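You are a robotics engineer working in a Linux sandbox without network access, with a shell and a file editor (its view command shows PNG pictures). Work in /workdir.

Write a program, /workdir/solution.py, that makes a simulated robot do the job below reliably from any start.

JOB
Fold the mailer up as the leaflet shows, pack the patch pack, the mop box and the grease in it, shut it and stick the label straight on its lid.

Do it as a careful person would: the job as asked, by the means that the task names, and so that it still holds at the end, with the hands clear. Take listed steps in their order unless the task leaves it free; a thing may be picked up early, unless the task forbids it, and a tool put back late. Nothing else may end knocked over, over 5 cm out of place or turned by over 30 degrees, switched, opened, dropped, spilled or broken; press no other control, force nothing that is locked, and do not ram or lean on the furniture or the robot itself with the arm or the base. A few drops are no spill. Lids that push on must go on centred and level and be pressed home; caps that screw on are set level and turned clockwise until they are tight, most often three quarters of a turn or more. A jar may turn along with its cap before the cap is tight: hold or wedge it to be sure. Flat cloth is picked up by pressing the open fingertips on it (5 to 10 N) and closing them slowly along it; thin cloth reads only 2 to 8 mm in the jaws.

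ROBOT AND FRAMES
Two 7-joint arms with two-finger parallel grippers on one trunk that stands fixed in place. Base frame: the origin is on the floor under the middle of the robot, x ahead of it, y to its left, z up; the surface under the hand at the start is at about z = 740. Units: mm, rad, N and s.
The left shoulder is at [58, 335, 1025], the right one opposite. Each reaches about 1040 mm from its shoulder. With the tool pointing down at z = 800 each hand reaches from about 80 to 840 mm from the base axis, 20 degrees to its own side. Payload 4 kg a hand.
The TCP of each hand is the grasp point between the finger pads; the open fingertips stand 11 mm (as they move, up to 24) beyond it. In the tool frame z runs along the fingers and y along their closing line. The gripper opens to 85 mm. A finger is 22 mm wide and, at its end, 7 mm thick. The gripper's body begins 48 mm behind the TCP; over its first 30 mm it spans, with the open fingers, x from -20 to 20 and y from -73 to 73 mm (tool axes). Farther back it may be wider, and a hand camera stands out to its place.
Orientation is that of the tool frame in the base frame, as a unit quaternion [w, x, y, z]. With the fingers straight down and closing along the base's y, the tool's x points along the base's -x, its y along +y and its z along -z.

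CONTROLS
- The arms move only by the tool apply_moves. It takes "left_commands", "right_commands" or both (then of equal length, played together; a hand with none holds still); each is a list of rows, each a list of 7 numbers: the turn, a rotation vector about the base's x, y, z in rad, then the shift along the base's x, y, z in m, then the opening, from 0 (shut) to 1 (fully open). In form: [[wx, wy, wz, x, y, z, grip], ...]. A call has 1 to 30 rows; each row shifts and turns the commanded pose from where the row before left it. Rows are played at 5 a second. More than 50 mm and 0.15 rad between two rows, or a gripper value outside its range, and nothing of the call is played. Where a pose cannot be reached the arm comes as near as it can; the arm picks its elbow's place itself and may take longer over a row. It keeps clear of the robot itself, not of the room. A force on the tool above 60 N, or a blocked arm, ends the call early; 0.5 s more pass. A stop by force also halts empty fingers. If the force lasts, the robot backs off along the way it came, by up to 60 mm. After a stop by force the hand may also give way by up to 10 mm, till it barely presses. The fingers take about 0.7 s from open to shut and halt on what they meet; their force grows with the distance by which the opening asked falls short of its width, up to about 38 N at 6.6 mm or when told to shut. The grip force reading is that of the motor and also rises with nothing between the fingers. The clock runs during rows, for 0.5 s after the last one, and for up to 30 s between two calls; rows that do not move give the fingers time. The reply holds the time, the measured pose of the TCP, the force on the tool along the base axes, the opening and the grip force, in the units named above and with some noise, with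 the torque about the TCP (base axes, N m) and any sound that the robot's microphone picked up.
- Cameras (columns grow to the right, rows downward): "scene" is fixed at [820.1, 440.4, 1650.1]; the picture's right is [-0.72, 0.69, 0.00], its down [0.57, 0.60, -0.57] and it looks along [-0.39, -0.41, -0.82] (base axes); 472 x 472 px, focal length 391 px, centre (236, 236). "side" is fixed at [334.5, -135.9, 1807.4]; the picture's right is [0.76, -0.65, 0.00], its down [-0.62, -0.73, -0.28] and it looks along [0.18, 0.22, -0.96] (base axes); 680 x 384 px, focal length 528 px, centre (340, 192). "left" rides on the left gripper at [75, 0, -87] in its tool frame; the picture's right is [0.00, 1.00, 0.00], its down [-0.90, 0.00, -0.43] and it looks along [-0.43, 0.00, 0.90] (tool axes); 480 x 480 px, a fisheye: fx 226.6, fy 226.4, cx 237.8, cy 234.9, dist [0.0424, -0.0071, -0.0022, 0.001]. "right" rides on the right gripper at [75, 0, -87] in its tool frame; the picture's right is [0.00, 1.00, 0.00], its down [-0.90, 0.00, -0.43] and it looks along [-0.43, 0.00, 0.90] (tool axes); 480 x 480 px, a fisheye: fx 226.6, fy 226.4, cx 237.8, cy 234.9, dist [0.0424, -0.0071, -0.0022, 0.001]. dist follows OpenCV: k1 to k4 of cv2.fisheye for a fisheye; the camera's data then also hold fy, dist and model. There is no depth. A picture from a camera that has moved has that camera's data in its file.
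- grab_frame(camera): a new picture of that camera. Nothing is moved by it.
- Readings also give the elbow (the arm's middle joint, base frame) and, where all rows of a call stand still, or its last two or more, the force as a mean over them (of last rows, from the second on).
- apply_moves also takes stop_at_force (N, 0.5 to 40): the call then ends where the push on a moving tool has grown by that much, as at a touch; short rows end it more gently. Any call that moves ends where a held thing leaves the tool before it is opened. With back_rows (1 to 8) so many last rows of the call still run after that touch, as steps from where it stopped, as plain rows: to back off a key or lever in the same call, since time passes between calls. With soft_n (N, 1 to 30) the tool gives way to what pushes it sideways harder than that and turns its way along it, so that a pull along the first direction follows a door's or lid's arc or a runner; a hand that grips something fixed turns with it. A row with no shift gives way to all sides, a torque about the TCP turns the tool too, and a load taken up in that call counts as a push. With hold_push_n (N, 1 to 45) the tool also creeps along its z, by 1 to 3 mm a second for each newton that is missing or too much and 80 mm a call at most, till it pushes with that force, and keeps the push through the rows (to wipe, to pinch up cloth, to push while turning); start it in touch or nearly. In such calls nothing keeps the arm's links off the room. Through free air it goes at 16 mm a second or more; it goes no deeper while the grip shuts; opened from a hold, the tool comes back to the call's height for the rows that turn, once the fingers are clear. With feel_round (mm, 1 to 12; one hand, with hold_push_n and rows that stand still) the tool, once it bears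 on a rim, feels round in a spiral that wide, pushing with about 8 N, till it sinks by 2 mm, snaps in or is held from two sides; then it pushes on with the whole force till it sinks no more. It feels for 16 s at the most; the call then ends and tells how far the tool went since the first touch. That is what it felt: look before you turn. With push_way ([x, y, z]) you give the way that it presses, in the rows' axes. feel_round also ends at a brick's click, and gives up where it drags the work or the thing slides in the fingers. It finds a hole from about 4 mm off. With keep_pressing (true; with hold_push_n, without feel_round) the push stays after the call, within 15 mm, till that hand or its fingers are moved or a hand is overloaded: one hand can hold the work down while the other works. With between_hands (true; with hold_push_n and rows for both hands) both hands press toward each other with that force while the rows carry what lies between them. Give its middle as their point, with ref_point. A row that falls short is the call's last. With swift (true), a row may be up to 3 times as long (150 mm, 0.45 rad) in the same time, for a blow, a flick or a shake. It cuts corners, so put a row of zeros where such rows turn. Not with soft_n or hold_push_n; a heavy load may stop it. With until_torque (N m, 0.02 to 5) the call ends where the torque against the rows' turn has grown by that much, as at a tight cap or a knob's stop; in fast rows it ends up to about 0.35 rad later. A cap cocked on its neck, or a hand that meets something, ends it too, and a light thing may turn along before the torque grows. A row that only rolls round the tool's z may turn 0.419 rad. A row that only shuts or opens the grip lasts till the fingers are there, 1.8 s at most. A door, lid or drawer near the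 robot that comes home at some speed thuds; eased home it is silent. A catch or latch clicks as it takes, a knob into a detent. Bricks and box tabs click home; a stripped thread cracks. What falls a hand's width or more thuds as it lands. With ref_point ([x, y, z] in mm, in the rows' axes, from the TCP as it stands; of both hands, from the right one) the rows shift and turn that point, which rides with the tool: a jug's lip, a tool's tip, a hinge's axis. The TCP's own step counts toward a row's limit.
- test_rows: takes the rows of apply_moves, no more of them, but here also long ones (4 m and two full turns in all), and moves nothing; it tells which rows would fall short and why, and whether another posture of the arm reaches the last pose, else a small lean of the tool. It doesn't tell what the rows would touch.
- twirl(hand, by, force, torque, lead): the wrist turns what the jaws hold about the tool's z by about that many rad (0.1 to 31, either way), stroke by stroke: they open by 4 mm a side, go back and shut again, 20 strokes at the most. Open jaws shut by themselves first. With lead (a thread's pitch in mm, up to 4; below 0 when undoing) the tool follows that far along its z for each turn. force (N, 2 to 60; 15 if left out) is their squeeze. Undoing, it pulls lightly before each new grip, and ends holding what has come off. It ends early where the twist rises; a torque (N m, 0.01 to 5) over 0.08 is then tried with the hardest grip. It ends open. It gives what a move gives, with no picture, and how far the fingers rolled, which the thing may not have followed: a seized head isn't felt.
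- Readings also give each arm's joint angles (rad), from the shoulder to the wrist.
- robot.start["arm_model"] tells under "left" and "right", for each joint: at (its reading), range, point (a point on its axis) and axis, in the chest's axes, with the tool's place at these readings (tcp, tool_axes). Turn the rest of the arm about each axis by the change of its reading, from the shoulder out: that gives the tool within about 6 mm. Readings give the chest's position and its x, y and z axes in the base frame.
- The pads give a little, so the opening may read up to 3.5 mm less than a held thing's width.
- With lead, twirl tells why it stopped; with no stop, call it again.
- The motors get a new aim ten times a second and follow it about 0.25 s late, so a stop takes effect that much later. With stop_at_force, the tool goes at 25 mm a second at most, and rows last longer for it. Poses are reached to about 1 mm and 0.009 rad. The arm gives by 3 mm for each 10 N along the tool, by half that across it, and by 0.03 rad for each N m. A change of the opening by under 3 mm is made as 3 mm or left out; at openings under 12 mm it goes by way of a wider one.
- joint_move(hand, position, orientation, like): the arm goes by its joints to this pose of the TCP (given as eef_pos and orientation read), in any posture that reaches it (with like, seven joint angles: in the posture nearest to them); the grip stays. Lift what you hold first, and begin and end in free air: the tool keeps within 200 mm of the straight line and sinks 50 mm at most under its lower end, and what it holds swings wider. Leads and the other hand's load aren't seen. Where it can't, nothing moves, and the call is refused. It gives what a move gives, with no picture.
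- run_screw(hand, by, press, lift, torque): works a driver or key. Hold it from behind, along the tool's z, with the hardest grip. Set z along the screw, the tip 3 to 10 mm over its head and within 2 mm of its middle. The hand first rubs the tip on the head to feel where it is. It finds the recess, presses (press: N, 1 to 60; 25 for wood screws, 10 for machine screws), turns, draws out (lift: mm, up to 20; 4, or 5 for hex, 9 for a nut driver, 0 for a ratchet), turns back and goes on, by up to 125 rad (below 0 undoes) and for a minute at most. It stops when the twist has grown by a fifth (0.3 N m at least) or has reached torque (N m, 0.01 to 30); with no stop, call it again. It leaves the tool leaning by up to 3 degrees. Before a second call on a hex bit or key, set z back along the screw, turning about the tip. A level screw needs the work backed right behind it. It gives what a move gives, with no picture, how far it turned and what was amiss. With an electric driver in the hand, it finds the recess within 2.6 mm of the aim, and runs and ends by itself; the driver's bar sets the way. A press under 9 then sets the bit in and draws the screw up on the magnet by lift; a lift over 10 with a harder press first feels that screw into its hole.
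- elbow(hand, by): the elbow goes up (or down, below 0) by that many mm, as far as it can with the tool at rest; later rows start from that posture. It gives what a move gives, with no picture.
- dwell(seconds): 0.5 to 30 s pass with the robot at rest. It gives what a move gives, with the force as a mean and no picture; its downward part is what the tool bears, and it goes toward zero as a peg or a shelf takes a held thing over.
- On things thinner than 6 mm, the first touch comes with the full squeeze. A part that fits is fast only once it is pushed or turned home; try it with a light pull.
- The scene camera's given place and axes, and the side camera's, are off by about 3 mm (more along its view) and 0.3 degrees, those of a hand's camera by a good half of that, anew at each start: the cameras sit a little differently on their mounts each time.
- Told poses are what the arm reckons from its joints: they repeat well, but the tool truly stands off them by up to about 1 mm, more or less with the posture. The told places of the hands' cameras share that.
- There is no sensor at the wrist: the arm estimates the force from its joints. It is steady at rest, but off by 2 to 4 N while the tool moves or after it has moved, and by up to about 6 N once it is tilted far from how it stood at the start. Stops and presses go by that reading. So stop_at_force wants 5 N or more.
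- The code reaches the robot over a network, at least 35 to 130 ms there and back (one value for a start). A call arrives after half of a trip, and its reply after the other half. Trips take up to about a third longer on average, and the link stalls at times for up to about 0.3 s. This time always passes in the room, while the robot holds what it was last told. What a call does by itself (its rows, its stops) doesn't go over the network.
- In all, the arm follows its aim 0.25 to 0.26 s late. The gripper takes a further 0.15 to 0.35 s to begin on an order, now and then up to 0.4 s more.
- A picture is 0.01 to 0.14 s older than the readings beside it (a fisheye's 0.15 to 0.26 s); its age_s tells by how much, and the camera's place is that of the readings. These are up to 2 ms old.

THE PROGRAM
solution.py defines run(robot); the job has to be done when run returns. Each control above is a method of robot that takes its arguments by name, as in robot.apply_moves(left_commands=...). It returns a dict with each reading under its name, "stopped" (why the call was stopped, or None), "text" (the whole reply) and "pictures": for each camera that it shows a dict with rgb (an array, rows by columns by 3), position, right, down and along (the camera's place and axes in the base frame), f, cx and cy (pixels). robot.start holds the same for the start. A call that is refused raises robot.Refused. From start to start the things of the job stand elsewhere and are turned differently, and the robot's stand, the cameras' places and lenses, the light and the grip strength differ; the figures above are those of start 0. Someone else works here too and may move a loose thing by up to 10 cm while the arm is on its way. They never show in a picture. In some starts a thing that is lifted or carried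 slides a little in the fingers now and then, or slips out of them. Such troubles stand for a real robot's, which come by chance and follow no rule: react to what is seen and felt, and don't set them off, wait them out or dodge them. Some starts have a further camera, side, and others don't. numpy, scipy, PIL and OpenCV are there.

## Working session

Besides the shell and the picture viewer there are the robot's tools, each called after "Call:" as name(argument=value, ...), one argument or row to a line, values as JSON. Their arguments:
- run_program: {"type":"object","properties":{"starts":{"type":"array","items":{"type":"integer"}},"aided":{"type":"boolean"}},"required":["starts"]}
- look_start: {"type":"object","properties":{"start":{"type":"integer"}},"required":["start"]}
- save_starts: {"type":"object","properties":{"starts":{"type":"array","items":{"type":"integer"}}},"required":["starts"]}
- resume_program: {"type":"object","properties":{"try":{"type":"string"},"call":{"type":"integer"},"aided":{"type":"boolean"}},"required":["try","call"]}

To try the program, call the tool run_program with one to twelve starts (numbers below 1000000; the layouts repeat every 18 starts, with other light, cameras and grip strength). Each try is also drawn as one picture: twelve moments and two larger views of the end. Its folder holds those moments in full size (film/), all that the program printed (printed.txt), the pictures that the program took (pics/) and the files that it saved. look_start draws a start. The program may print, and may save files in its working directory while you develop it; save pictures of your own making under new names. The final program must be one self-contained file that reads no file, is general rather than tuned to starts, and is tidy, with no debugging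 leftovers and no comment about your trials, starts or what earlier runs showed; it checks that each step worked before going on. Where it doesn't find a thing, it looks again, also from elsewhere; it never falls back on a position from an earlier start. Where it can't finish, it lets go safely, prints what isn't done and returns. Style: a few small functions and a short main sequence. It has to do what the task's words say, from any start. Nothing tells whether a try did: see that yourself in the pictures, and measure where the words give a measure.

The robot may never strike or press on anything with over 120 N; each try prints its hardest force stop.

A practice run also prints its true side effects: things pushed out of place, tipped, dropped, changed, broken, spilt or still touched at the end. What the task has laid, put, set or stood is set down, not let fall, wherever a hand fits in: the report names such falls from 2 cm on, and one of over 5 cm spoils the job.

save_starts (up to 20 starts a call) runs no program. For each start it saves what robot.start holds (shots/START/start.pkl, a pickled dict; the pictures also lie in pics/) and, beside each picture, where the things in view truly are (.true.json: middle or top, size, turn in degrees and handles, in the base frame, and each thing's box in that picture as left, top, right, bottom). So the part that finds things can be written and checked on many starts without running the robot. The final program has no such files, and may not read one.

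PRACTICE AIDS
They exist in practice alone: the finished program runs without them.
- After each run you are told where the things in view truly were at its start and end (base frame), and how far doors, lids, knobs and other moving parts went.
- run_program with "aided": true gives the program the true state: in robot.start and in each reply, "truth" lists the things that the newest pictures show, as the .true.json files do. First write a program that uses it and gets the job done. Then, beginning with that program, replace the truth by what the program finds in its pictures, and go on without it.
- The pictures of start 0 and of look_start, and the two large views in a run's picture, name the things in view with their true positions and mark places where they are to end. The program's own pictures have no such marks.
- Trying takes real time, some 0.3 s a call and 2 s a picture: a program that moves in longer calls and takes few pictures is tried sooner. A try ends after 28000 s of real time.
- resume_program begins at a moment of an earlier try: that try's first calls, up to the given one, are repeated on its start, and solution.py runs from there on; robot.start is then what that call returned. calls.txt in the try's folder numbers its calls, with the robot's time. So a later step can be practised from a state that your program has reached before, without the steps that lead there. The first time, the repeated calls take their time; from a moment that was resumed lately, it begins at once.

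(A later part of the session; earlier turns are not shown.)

Call:
run_program(
  starts=[66,67,68,69,70,71,93],
)

```text
start 66: the program ran to its end; ended at 1012 s after 502 calls; force stops 0; side effects: none; picture: runs/065_start66/film.png
truly, at the start (base frame, mm): mailer middle [453.0, -43.0, 741.0], turned 102.0 degrees; patch pack middle [402.0, 263.0, 749.0], turned -38.0 degrees; mailer inside top [449.0, -44.0, 743.0], turned 102.0 degrees; mop box middle [645.0, 224.0, 748.0], turned -95.0 degrees; grease middle [378.0, -279.0, 750.0], turned -131.0 degrees; label middle [647.0, -331.0, 816.0], turned -80.0 degrees; mailer right inner wall middle [414.0, 144.0, 741.0], turned to 0.0 degrees (shut 90.0, open 0.0); mailer right front ear middle [511.0, 91.0, 741.0], turned to -0.0 degrees (shut 90.0, open 0.0); mailer right wall top middle [421.0, 113.0, 741.0], turned to 0.0 degrees (shut 90.0, open 0.0); mailer left inner wall middle [492.0, -231.0, 741.0], turned to 0.0 degrees (shut 90.0, open 0.0); mailer left wall top middle [486.0, -200.0, 741.0], turned to 0.0 degrees (shut 90.0, open 0.0); mailer right outer wall middle [427.0, 81.0, 741.0], turned to -0.0 degrees (shut 90.0, open 0.0); mailer left outer wall middle [479.0, -168.0, 741.0], turned to -0.0 degrees (shut 90.0, open 0.0); mailer left back ear middle [395.0, -178.0, 741.0], turned to 0.0 degrees (shut 90.0, open 0.0); mailer left front ear middle [560.0, -144.0, 741.0], turned to -0.0 degrees (shut 90.0, open 0.0); mailer right back ear middle [346.0, 57.0, 741.0], turned to 0.0 degrees (shut 90.0, open 0.0)
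truly, at the end (base frame, mm): mailer middle [543.0, 21.0, 741.0], turned -90.0 degrees; patch pack middle [548.0, 74.0, 752.0], turned 177.0 degrees; mailer inside top [547.0, 21.0, 743.0], turned -90.0 degrees; mop box middle [548.0, -35.0, 751.0], turned 4.0 degrees; grease middle [546.0, 16.0, 753.0], turned 0.0 degrees; label middle [545.0, 4.0, 799.0], turned -90.0 degrees; mailer left wall top middle [544.0, 117.0, 799.0], turned to 92.0 degrees (shut 90.0, open 0.0); mailer left front ear middle [512.0, 117.0, 769.0], turned to 89.5 degrees (shut 90.0, open 0.0); mailer left outer wall middle [544.0, 120.0, 771.0], turned to 89.5 degrees (shut 90.0, open 0.0); mailer left lid wing middle [544.0, 109.0, 776.0], turned to 89.5 degrees (shut 90.0, open 0.0); mailer right wall top middle [543.0, -74.0, 799.0], turned to 92.4 degrees (shut 90.0, open 0.0); mailer left inner wall middle [544.0, 113.0, 771.0], turned to 87.2 degrees (shut 90.0, open 0.0); mailer left back ear middle [575.0, 116.0, 769.0], turned to 89.5 degrees (shut 90.0, open 0.0); mailer right outer wall middle [543.0, -77.0, 771.0], turned to 89.5 degrees (shut 90.0, open 0.0); mailer right front ear middle [511.0, -74.0, 769.0], turned to 89.5 degrees (shut 90.0, open 0.0); mailer right lid wing middle [543.0, -66.0, 776.0], turned to 90.2 degrees (shut 90.0, open 0.0)
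truly, parts that move: mailer right inner wall turns from 90 (shut) to 0 (open) degrees: 0 at the start, 0 to 109.6 on the way, 86.9 at the end; mailer right front ear turns from 90 (shut) to 0 (open) degrees: -0 at the start, -1.6 to 152 on the way, 89.5 at the end; mailer right wall top turns from 90 (shut) to 0 (open) degrees: 0 at the start, -0.3 to 99.7 on the way, 92.4 at the end; mailer left inner wall turns from 90 (shut) to 0 (open) degrees: 0 at the start, 0 to 109.5 on the way, 87.2 at the end; mailer left wall top turns from 90 (shut) to 0 (open) degrees: 0 at the start, 0 to 94.3 on the way, 92 at the end; mailer right outer wall turns from 90 (shut) to 0 (open) degrees: -0 at the start, -0 to 90.5 on the way, 89.5 at the end; mailer left outer wall turns from 90 (shut) to 0 (open) degrees: -0 at the start, -0 to 90.5 on the way, 89.5 at the end; mailer left back ear turns from 90 (shut) to 0 (open) degrees: 0 at the start, -25.2 to 147.1 on the way, 89.5 at the end
Interrupted: stopped in row 10 (right hand): the held thing left the tool; the commanded pose is now the measured one
The mailer is folded, packed, shut and labelled.

start 67: the program ran to its end; ended at 936 s after 451 calls; force stops 0; side effects: none; picture: runs/065_start67/film.png
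truly, at the start (base frame, mm): mailer middle [510.0, -127.0, 741.0], turned -18.0 degrees; patch pack middle [358.0, 309.0, 749.0], turned 92.0 degrees; mailer inside top [511.0, -123.0, 743.0], turned -18.0 degrees; mop box middle [587.0, 254.0, 748.0], turned -108.0 degrees; grease middle [381.0, -433.0, 750.0], turned -149.0 degrees; label middle [533.0, -400.0, 816.0], turned -90.0 degrees; label feeder middle [586.0, -400.0, 777.0], turned -90.0 degrees; mailer right front ear middle [598.0, -244.0, 741.0], turned to -0.0 degrees (shut 90.0, open 0.0); mailer tuck flap middle [588.0, 110.0, 741.0], turned to -0.0 degrees (shut 90.0, open 0.0); mailer front wall middle [483.0, -208.0, 741.0], turned to 0.0 degrees (shut 90.0, open 0.0); mailer left lid wing middle [460.0, 69.0, 741.0], turned to 0.0 degrees (shut 90.0, open 0.0); mailer lid middle [563.0, 34.0, 741.0], turned to -0.0 degrees (shut 90.0, open 0.0); mailer right outer wall middle [631.0, -167.0, 741.0], turned to -0.0 degrees (shut 90.0, open 0.0); mailer right wall top middle [662.0, -177.0, 741.0], turned to 0.0 degrees (shut 90.0, open 0.0); mailer right inner wall middle [692.0, -187.0, 741.0], turned to 0.0 degrees (shut 90.0, open 0.0); mailer left back ear middle [422.0, -9.0, 741.0], turned to 0.0 degrees (shut 90.0, open 0.0)
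truly, at the end (base frame, mm): mailer middle [544.0, 1.0, 741.0], turned -90.0 degrees; patch pack middle [553.0, 55.0, 752.0], turned -4.0 degrees; mailer inside top [548.0, 1.0, 743.0], turned -90.0 degrees; mop box middle [550.0, -50.0, 751.0], turned 5.0 degrees; grease middle [547.0, -4.0, 753.0], turned 0.0 degrees; label middle [547.0, -19.0, 799.0], turned -91.0 degrees; mailer left wall top middle [544.0, 96.0, 799.0], turned to 90.7 degrees (shut 90.0, open 0.0); mailer right wall top middle [543.0, -94.0, 799.0], turned to 93.8 degrees (shut 90.0, open 0.0); mailer left front ear middle [512.0, 97.0, 769.0], turned to 89.5 degrees (shut 90.0, open 0.0); mailer right front ear middle [512.0, -94.0, 769.0], turned to 89.5 degrees (shut 90.0, open 0.0); mailer left outer wall middle [544.0, 100.0, 771.0], turned to 89.5 degrees (shut 90.0, open 0.0); mailer right outer wall middle [543.0, -97.0, 771.0], turned to 89.5 degrees (shut 90.0, open 0.0); mailer left lid wing middle [545.0, 88.0, 776.0], turned to 89.7 degrees (shut 90.0, open 0.0); mailer right lid wing middle [544.0, -86.0, 776.0], turned to 90.4 degrees (shut 90.0, open 0.0); mailer left inner wall middle [544.0, 93.0, 771.0], turned to 88.6 degrees (shut 90.0, open 0.0); mailer right inner wall middle [544.0, -90.0, 771.0], turned to 85.5 degrees (shut 90.0, open 0.0)
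truly, parts that move: mailer right front ear turns from 90 (shut) to 0 (open) degrees: -0 at the start, -3 to 155.8 on the way, 89.5 at the end; mailer tuck flap turns from 90 (shut) to 0 (open) degrees: -0 at the start, -0 to 123.5 on the way, 88 at the end; mailer front wall turns from 90 (shut) to 0 (open) degrees: 0 at the start, -0.1 to 136.1 on the way, 89.4 at the end; mailer left lid wing turns from 90 (shut) to 0 (open) degrees: 0 at the start, -12.5 to 158.3 on the way, 89.7 at the end; mailer lid turns from 90 (shut) to 0 (open) degrees: -0 at the start, -6.6 to 91.5 on the way, 91.5 at the end; mailer right outer wall turns from 90 (shut) to 0 (open) degrees: -0 at the start, -0 to 90.4 on the way, 89.5 at the end; mailer right wall top turns from 90 (shut) to 0 (open) degrees: 0 at the start, -0.5 to 99.8 on the way, 93.8 at the end; mailer right inner wall turns from 90 (shut) to 0 (open) degrees: 0 at the start, 0 to 98.9 on the way, 85.5 at the end
The mailer is folded, packed, shut and labelled.

start 68: the program ran to its end; ended at 999 s after 468 calls; force stops 0; side effects: none; picture: runs/065_start68/film.png
truly, at the start (base frame, mm): mailer middle [487.0, -108.0, 741.0], turned -93.0 degrees; patch pack middle [559.0, 220.0, 749.0], turned -3.0 degrees; mailer inside top [491.0, -108.0, 743.0], turned -93.0 degrees; mop box middle [706.0, 82.0, 748.0], turned -21.0 degrees; grease middle [472.0, -456.0, 750.0], turned -100.0 degrees; label middle [614.0, -341.0, 816.0], turned -93.0 degrees; mailer right wall top middle [478.0, -267.0, 741.0], turned to 0.0 degrees (shut 90.0, open 0.0); mailer right inner wall middle [476.0, -299.0, 741.0], turned to 0.0 degrees (shut 90.0, open 0.0); mailer right outer wall middle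 [480.0, -235.0, 741.0], turned to -0.0 degrees (shut 90.0, open 0.0); mailer right front ear middle [396.0, -222.0, 741.0], turned to -0.0 degrees (shut 90.0, open 0.0); mailer right back ear middle [564.0, -232.0, 741.0], turned to 0.0 degrees (shut 90.0, open 0.0); mailer left inner wall middle [499.0, 84.0, 741.0], turned to 0.0 degrees (shut 90.0, open 0.0); mailer left wall top middle [497.0, 52.0, 741.0], turned to 0.0 degrees (shut 90.0, open 0.0); mailer left outer wall middle [495.0, 20.0, 741.0], turned to -0.0 degrees (shut 90.0, open 0.0); mailer left front ear middle [410.0, 17.0, 741.0], turned to -0.0 degrees (shut 90.0, open 0.0); label feeder middle [667.0, -343.0, 777.0], turned -93.0 degrees
truly, at the end (base frame, mm): mailer middle [545.0, 1.0, 741.0], turned -91.0 degrees; patch pack middle [550.0, 52.0, 752.0], turned 178.0 degrees; mailer inside top [549.0, 1.0, 743.0], turned -91.0 degrees; mop box middle [549.0, -55.0, 751.0], turned -176.0 degrees; grease middle [549.0, -4.0, 753.0], turned 0.0 degrees; label middle [545.0, -15.0, 799.0], turned -92.0 degrees; mailer right wall top middle [544.0, -94.0, 799.0], turned to 92.1 degrees (shut 90.0, open 0.0); mailer left wall top middle [546.0, 96.0, 799.0], turned to 91.7 degrees (shut 90.0, open 0.0); pitted paddle middle [515.0, 375.0, 778.0], turned -90.0 degrees; mailer right front ear middle [512.0, -94.0, 769.0], turned to 89.5 degrees (shut 90.0, open 0.0); mailer left front ear middle [514.0, 96.0, 769.0], turned to 89.5 degrees (shut 90.0, open 0.0); mailer right outer wall middle [544.0, -98.0, 771.0], turned to 89.5 degrees (shut 90.0, open 0.0); mailer left outer wall middle [546.0, 99.0, 771.0], turned to 89.5 degrees (shut 90.0, open 0.0); mailer right lid wing middle [545.0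, -86.0, 776.0], turned to 89.5 degrees (shut 90.0, open 0.0); mailer left lid wing middle [547.0, 87.0, 776.0], turned to 92.0 degrees (shut 90.0, open 0.0); mailer right inner wall middle [544.0, -90.0, 771.0], turned to 87.2 degrees (shut 90.0, open 0.0)
truly, parts that move: mailer right wall top turns from 90 (shut) to 0 (open) degrees: 0 at the start, -0.4 to 99.7 on the way, 92.1 at the end; mailer right inner wall turns from 90 (shut) to 0 (open) degrees: 0 at the start, 0 to 109.8 on the way, 87.2 at the end; mailer right outer wall turns from 90 (shut) to 0 (open) degrees: -0 at the start, -0 to 90.5 on the way, 89.5 at the end; mailer right front ear turns from 90 (shut) to 0 (open) degrees: -0 at the start, -1.1 to 155.6 on the way, 89.5 at the end; mailer right back ear turns from 90 (shut) to 0 (open) degrees: 0 at the start, -27.6 to 147.7 on the way, 89.5 at the end; mailer left inner wall turns from 90 (shut) to 0 (open) degrees: 0 at the start, 0 to 110.2 on the way, 87.6 at the end; mailer left wall top turns from 90 (shut) to 0 (open) degrees: 0 at the start, 0 to 95 on the way, 91.7 at the end; mailer left outer wall turns from 90 (shut) to 0 (open) degrees: -0 at the start, -0 to 90.5 on the way, 89.5 at the end
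The mailer is folded, packed, shut and labelled.

start 69: the program ran to its end; ended at 1070 s after 509 calls; force stops 0; side effects: none; picture: runs/065_start69/film.png
truly, at the start (base frame, mm): mailer middle [548.0, 103.0, 741.0], turned -103.0 degrees; patch pack middle [451.0, 332.0, 749.0], turned 78.0 degrees; mailer inside top [552.0, 102.0, 743.0], turned -103.0 degrees; mop box middle [721.0, 328.0, 748.0], turned -91.0 degrees; grease middle [584.0, -190.0, 750.0], turned 117.0 degrees; label middle [692.0, -289.0, 816.0], turned -112.0 degrees; mailer right inner wall middle [504.0, -84.0, 741.0], turned to 0.0 degrees (shut 90.0, open 0.0); mailer right wall top middle [511.0, -53.0, 741.0], turned to 0.0 degrees (shut 90.0, open 0.0); mailer right outer wall middle [519.0, -21.0, 741.0], turned to -0.0 degrees (shut 90.0, open 0.0); mailer right back ear middle [602.0, -33.0, 741.0], turned to 0.0 degrees (shut 90.0, open 0.0); mailer left front ear middle [494.0, 239.0, 741.0], turned to -0.0 degrees (shut 90.0, open 0.0); mailer left outer wall middle [577.0, 227.0, 741.0], turned to -0.0 degrees (shut 90.0, open 0.0); mailer right front ear middle [439.0, 5.0, 741.0], turned to -0.0 degrees (shut 90.0, open 0.0); mailer left wall top middle [585.0, 258.0, 741.0], turned to 0.0 degrees (shut 90.0, open 0.0); mailer left inner wall middle [592.0, 289.0, 741.0], turned to 0.0 degrees (shut 90.0, open 0.0); mailer front wall middle [465.0, 122.0, 741.0], turned to 0.0 degrees (shut 90.0, open 0.0)
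truly, at the end (base frame, mm): mailer middle [544.0, 53.0, 741.0], turned -90.0 degrees; patch pack middle [544.0, 108.0, 752.0], turned 179.0 degrees; mailer inside top [548.0, 53.0, 743.0], turned -90.0 degrees; mop box middle [544.0, -4.0, 751.0], turned 1.0 degrees; grease middle [548.0, 48.0, 753.0], turned 0.0 degrees; label middle [544.0, 34.0, 799.0], turned -92.0 degrees; mailer left wall top middle [545.0, 149.0, 800.0], turned to 90.2 degrees (shut 90.0, open 0.0); mailer left front ear middle [513.0, 149.0, 769.0], turned to 89.5 degrees (shut 90.0, open 0.0); mailer left lid wing middle [545.0, 140.0, 776.0], turned to 91.1 degrees (shut 90.0, open 0.0); mailer left outer wall middle [545.0, 152.0, 771.0], turned to 89.5 degrees (shut 90.0, open 0.0); mailer left inner wall middle [545.0, 145.0, 771.0], turned to 89.1 degrees (shut 90.0, open 0.0); mailer left back ear middle [576.0, 148.0, 769.0], turned to 89.5 degrees (shut 90.0, open 0.0); mailer lid middle [545.0, 53.0, 797.0], turned to 91.5 degrees (shut 90.0, open 0.0); mailer right wall top middle [544.0, -42.0, 799.0], turned to 92.1 degrees (shut 90.0, open 0.0); mailer front wall middle [487.0, 54.0, 770.0], turned to 89.4 degrees (shut 90.0, open 0.0); mailer tuck flap middle [490.0, 54.0, 769.0], turned to 88.0 degrees (shut 90.0, open 0.0)
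truly, parts that move: mailer right inner wall turns from 90 (shut) to 0 (open) degrees: 0 at the start, 0 to 109.9 on the way, 87.2 at the end; mailer right wall top turns from 90 (shut) to 0 (open) degrees: 0 at the start, -0.4 to 99.6 on the way, 92.1 at the end; mailer right outer wall turns from 90 (shut) to 0 (open) degrees: -0 at the start, -0 to 90.5 on the way, 89.5 at the end; mailer right back ear turns from 90 (shut) to 0 (open) degrees: 0 at the start, -27.8 to 148.4 on the way, 89.5 at the end; mailer left front ear turns from 90 (shut) to 0 (open) degrees: -0 at the start, -2.8 to 151.8 on the way, 89.5 at the end; mailer left outer wall turns from 90 (shut) to 0 (open) degrees: -0 at the start, -0 to 90.5 on the way, 89.5 at the end; mailer right front ear turns from 90 (shut) to 0 (open) degrees: -0 at the start, -2.8 to 152.3 on the way, 89.5 at the end; mailer left wall top turns from 90 (shut) to 0 (open) degrees: 0 at the start, 0 to 92.1 on the way, 90.2 at the end
The mailer is folded, packed, shut and labelled.

start 70: the program ran to its end; ended at 914 s after 440 calls; force stops 0; side effects: none; picture: runs/065_start70/film.png
truly, at the start (base frame, mm): mailer middle [449.0, -16.0, 741.0], turned -90.0 degrees; patch pack middle [604.0, 179.0, 749.0], turned -58.0 degrees; mailer inside top [453.0, -16.0, 743.0], turned -90.0 degrees; mop box middle [664.0, 294.0, 748.0], turned -84.0 degrees; grease middle [527.0, -419.0, 750.0], turned 70.0 degrees; label middle [626.0, -377.0, 816.0], turned -70.0 degrees; mailer right inner wall middle [448.0, -208.0, 741.0], turned to 0.0 degrees (shut 90.0, open 0.0); mailer right wall top middle [448.0, -176.0, 741.0], turned to 0.0 degrees (shut 90.0, open 0.0); mailer left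 outer wall middle [450.0, 111.0, 741.0], turned to -0.0 degrees (shut 90.0, open 0.0); mailer left wall top middle [451.0, 144.0, 741.0], turned to 0.0 degrees (shut 90.0, open 0.0); mailer left inner wall middle [451.0, 175.0, 741.0], turned to 0.0 degrees (shut 90.0, open 0.0); mailer left front ear middle [366.0, 104.0, 741.0], turned to -0.0 degrees (shut 90.0, open 0.0); mailer right outer wall middle [448.0, -144.0, 741.0], turned to -0.0 degrees (shut 90.0, open 0.0); mailer left back ear middle [534.0, 103.0, 741.0], turned to 0.0 degrees (shut 90.0, open 0.0); mailer right back ear middle [532.0, -137.0, 741.0], turned to 0.0 degrees (shut 90.0, open 0.0); label feeder middle [676.0, -358.0, 777.0], turned -70.0 degrees
truly, at the end (base frame, mm): mailer middle [545.0, 0.0, 741.0], turned -90.0 degrees; patch pack middle [552.0, 51.0, 752.0], turned 177.0 degrees; mailer inside top [549.0, 0.0, 743.0], turned -90.0 degrees; mop box middle [551.0, -57.0, 751.0], turned -172.0 degrees; grease middle [548.0, -4.0, 753.0], turned -178.0 degrees; label middle [547.0, -19.0, 799.0], turned -90.0 degrees; mailer left wall top middle [544.0, 96.0, 799.0], turned to 92.2 degrees (shut 90.0, open 0.0); mailer right wall top middle [546.0, -95.0, 799.0], turned to 92.4 degrees (shut 90.0, open 0.0); mailer right front ear middle [514.0, -95.0, 769.0], turned to 89.5 degrees (shut 90.0, open 0.0); mailer left front ear middle [513.0, 95.0, 769.0], turned to 89.5 degrees (shut 90.0, open 0.0); mailer left outer wall middle [544.0, 99.0, 771.0], turned to 89.5 degrees (shut 90.0, open 0.0); mailer right outer wall middle [546.0, -98.0, 771.0], turned to 89.5 degrees (shut 90.0, open 0.0); mailer left lid wing middle [545.0, 87.0, 776.0], turned to 91.3 degrees (shut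 90.0, open 0.0); mailer right lid wing middle [546.0, -86.0, 776.0], turned to 90.7 degrees (shut 90.0, open 0.0); mailer left inner wall middle [544.0, 92.0, 771.0], turned to 87.1 degrees (shut 90.0, open 0.0); mailer right inner wall middle [546.0, -91.0, 771.0], turned to 86.8 degrees (shut 90.0, open 0.0)
truly, parts that move: mailer right inner wall turns from 90 (shut) to 0 (open) degrees: 0 at the start, 0 to 97.8 on the way, 86.8 at the end; mailer right wall top turns from 90 (shut) to 0 (open) degrees: 0 at the start, -0.4 to 99.7 on the way, 92.4 at the end; mailer left outer wall turns from 90 (shut) to 0 (open) degrees: -0 at the start, -0 to 90.5 on the way, 89.5 at the end; mailer left wall top turns from 90 (shut) to 0 (open) degrees: 0 at the start, 0 to 96.6 on the way, 92.2 at the end; mailer left inner wall turns from 90 (shut) to 0 (open) degrees: 0 at the start, 0 to 99.7 on the way, 87.1 at the end; mailer left front ear turns from 90 (shut) to 0 (open) degrees: -0 at the start, -0.8 to 152.2 on the way, 89.5 at the end; mailer right outer wall turns from 90 (shut) to 0 (open) degrees: -0 at the start, -0 to 90.4 on the way, 89.5 at the end; mailer left back ear turns from 90 (shut) to 0 (open) degrees: 0 at the start, -27.8 to 151.1 on the way, 89.5 at the end
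The mailer is folded, packed, shut and labelled.

start 71: the program ran to its end; ended at 944 s after 459 calls; force stops 0; side effects: none; picture: runs/065_start71/film.png
truly, at the start (base frame, mm): mailer middle [465.0, 83.0, 741.0], turned -123.0 degrees; patch pack middle [414.0, 268.0, 749.0], turned -155.0 degrees; mailer inside top [468.0, 81.0, 743.0], turned -123.0 degrees; mop box middle [544.0, 352.0, 748.0], turned 12.0 degrees; grease middle [427.0, -299.0, 750.0], turned 163.0 degrees; label middle [638.0, -273.0, 816.0], turned -81.0 degrees; mailer right lid wing middle [549.0, -100.0, 741.0], turned to 0.0 degrees (shut 90.0, open 0.0); mailer right back ear middle [471.0, -63.0, 741.0], turned to 0.0 degrees (shut 90.0, open 0.0); mailer lid middle [607.0, -8.0, 741.0], turned to -0.0 degrees (shut 90.0, open 0.0); mailer tuck flap middle [675.0, -52.0, 741.0], turned to -0.0 degrees (shut 90.0, open 0.0); label feeder middle [691.0, -265.0, 777.0], turned -81.0 degrees; mailer back wall middle [537.0, 37.0, 741.0], turned to -0.0 degrees (shut 90.0, open 0.0); mailer right wall top middle [378.0, -51.0, 741.0], turned to 0.0 degrees (shut 90.0, open 0.0); mailer right outer wall middle [396.0, -24.0, 741.0], turned to -0.0 degrees (shut 90.0, open 0.0); mailer right inner wall middle [361.0, -78.0, 741.0], turned to 0.0 degrees (shut 90.0, open 0.0); mailer left front ear middle [459.0, 230.0, 741.0], turned to -0.0 degrees (shut 90.0, open 0.0)
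truly, at the end (base frame, mm): mailer middle [545.0, 67.0, 741.0], turned -90.0 degrees; patch pack middle [548.0, 120.0, 752.0], turned -1.0 degrees; mailer inside top [549.0, 67.0, 743.0], turned -90.0 degrees; mop box middle [551.0, 9.0, 751.0], turned -174.0 degrees; grease middle [550.0, 61.0, 753.0], turned 1.0 degrees; label middle [546.0, 47.0, 799.0], turned -90.0 degrees; mailer left wall top middle [545.0, 162.0, 799.0], turned to 92.3 degrees (shut 90.0, open 0.0); mailer left front ear middle [513.0, 162.0, 769.0], turned to 89.5 degrees (shut 90.0, open 0.0); mailer left lid wing middle [545.0, 153.0, 776.0], turned to 92.1 degrees (shut 90.0, open 0.0); mailer left outer wall middle [545.0, 165.0, 771.0], turned to 89.5 degrees (shut 90.0, open 0.0); mailer left inner wall middle [545.0, 158.0, 771.0], turned to 87.0 degrees (shut 90.0, open 0.0); mailer left back ear middle [576.0, 162.0, 769.0], turned to 89.5 degrees (shut 90.0, open 0.0); mailer lid middle [546.0, 67.0, 797.0], turned to 91.5 degrees (shut 90.0, open 0.0); mailer front wall middle [488.0, 67.0, 770.0], turned to 89.4 degrees (shut 90.0, open 0.0); mailer tuck flap middle [492.0, 67.0, 769.0], turned to 88.0 degrees (shut 90.0, open 0.0); mailer right wall top middle [546.0, -28.0, 799.0], turned to 92.2 degrees (shut 90.0, open 0.0)
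truly, parts that move: mailer right lid wing turns from 90 (shut) to 0 (open) degrees: 0 at the start, 0 to 156.2 on the way, 89.2 at the end; mailer right back ear turns from 90 (shut) to 0 (open) degrees: 0 at the start, -27 to 149.4 on the way, 89.5 at the end; mailer lid turns from 90 (shut) to 0 (open) degrees: -0 at the start, -6.2 to 91.5 on the way, 91.5 at the end; mailer tuck flap turns from 90 (shut) to 0 (open) degrees: -0 at the start, -0 to 123 on the way, 88 at the end; mailer back wall turns from 90 (shut) to 0 (open) degrees: -0 at the start, -0 to 147.5 on the way, 90.9 at the end; mailer right wall top turns from 90 (shut) to 0 (open) degrees: 0 at the start, -0.4 to 99.1 on the way, 92.2 at the end; mailer right outer wall turns from 90 (shut) to 0 (open) degrees: -0 at the start, -0 to 90.4 on the way, 89.5 at the end; mailer right inner wall turns from 90 (shut) to 0 (open) degrees: 0 at the start, 0 to 109.9 on the way, 87.1 at the end
The mailer is folded, packed, shut and labelled.

start 93: the program ran to its end; ended at 989 s after 483 calls; force stops 0; side effects: none; picture: runs/065_start93/film.png
truly, at the start (base frame, mm): mailer middle [700.0, 22.0, 741.0], turned 108.0 degrees; patch pack middle [473.0, 372.0, 749.0], turned 90.0 degrees; mailer inside top [696.0, 20.0, 743.0], turned 108.0 degrees; mop box middle [494.0, 198.0, 748.0], turned 158.0 degrees; grease middle [508.0, -207.0, 750.0], turned 6.0 degrees; label middle [618.0, -292.0, 816.0], turned -97.0 degrees; mailer left lid wing middle [571.0, -134.0, 741.0], turned to 0.0 degrees (shut 90.0, open 0.0); label feeder middle [671.0, -298.0, 777.0], turned -97.0 degrees; mailer right lid wing middle [505.0, 73.0, 741.0], turned to 0.0 degrees (shut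 90.0, open 0.0); mailer tuck flap middle [462.0, -55.0, 741.0], turned to -0.0 degrees (shut 90.0, open 0.0); mailer right back ear middle [583.0, 110.0, 741.0], turned to 0.0 degrees (shut 90.0, open 0.0); mailer left back ear middle [656.0, -118.0, 741.0], turned to 0.0 degrees (shut 90.0, open 0.0); mailer lid middle [539.0, -30.0, 741.0], turned to -0.0 degrees (shut 90.0, open 0.0); mailer right inner wall middle [641.0, 204.0, 741.0], turned to 0.0 degrees (shut 90.0, open 0.0); mailer right wall top middle [651.0, 174.0, 741.0], turned to 0.0 degrees (shut 90.0, open 0.0); mailer back wall middle [618.0, -5.0, 741.0], turned to -0.0 degrees (shut 90.0, open 0.0)
truly, at the end (base frame, mm): mailer middle [542.0, 53.0, 741.0], turned -92.0 degrees; patch pack middle [544.0, 105.0, 752.0], turned -4.0 degrees; mailer inside top [546.0, 52.0, 743.0], turned -92.0 degrees; mop box middle [546.0, -4.0, 751.0], turned 6.0 degrees; grease middle [543.0, 48.0, 753.0], turned 178.0 degrees; label middle [542.0, 33.0, 799.0], turned -93.0 degrees; mailer left wall top middle [545.0, 148.0, 799.0], turned to 91.7 degrees (shut 90.0, open 0.0); mailer left front ear middle [514.0, 149.0, 769.0], turned to 89.5 degrees (shut 90.0, open 0.0); mailer left lid wing middle [546.0, 140.0, 776.0], turned to 89.9 degrees (shut 90.0, open 0.0); mailer left outer wall middle [546.0, 151.0, 771.0], turned to 89.5 degrees (shut 90.0, open 0.0); mailer left inner wall middle [545.0, 144.0, 771.0], turned to 87.5 degrees (shut 90.0, open 0.0); mailer left back ear middle [577.0, 146.0, 769.0], turned to 89.5 degrees (shut 90.0, open 0.0); mailer lid middle [543.0, 53.0, 797.0], turned to 91.5 degrees (shut 90.0, open 0.0); mailer right wall top middle [538.0, -43.0, 799.0], turned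 to 92.3 degrees (shut 90.0, open 0.0); label feeder middle [671.0, -298.0, 777.0], turned -97.0 degrees; mailer front wall middle [485.0, 55.0, 770.0], turned to 89.3 degrees (shut 90.0, open 0.0)
truly, parts that move: mailer left lid wing turns from 90 (shut) to 0 (open) degrees: 0 at the start, -11.8 to 158.4 on the way, 89.9 at the end; mailer right lid wing turns from 90 (shut) to 0 (open) degrees: 0 at the start, 0 to 159 on the way, 90 at the end; mailer tuck flap turns from 90 (shut) to 0 (open) degrees: -0 at the start, -0 to 127.6 on the way, 88 at the end; mailer right back ear turns from 90 (shut) to 0 (open) degrees: 0 at the start, -25 to 150.3 on the way, 89.5 at the end; mailer left back ear turns from 90 (shut) to 0 (open) degrees: 0 at the start, -25 to 149.8 on the way, 89.5 at the end; mailer lid turns from 90 (shut) to 0 (open) degrees: -0 at the start, -6.5 to 91.5 on the way, 91.5 at the end; mailer right inner wall turns from 90 (shut) to 0 (open) degrees: 0 at the start, 0 to 106.9 on the way, 87 at the end; mailer right wall top turns from 90 (shut) to 0 (open) degrees: 0 at the start, -0.4 to 99.3 on the way, 92.3 at the end
The mailer is folded, packed, shut and labelled.
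```

```bash
cd /workdir && wc -l solution.py && md5sum solution.py && ls && ls runs 2>/dev/null | tail -5
```

```text
1448 solution.py
53be3ae2bf06493b987c40b4ba479902  solution.py
__pycache__
dev.sh
final.sh
mk.sh
pics
runs
shots
solution.py
src
start0
tmp
065_start68
065_start69
065_start70
065_start71
065_start93
```

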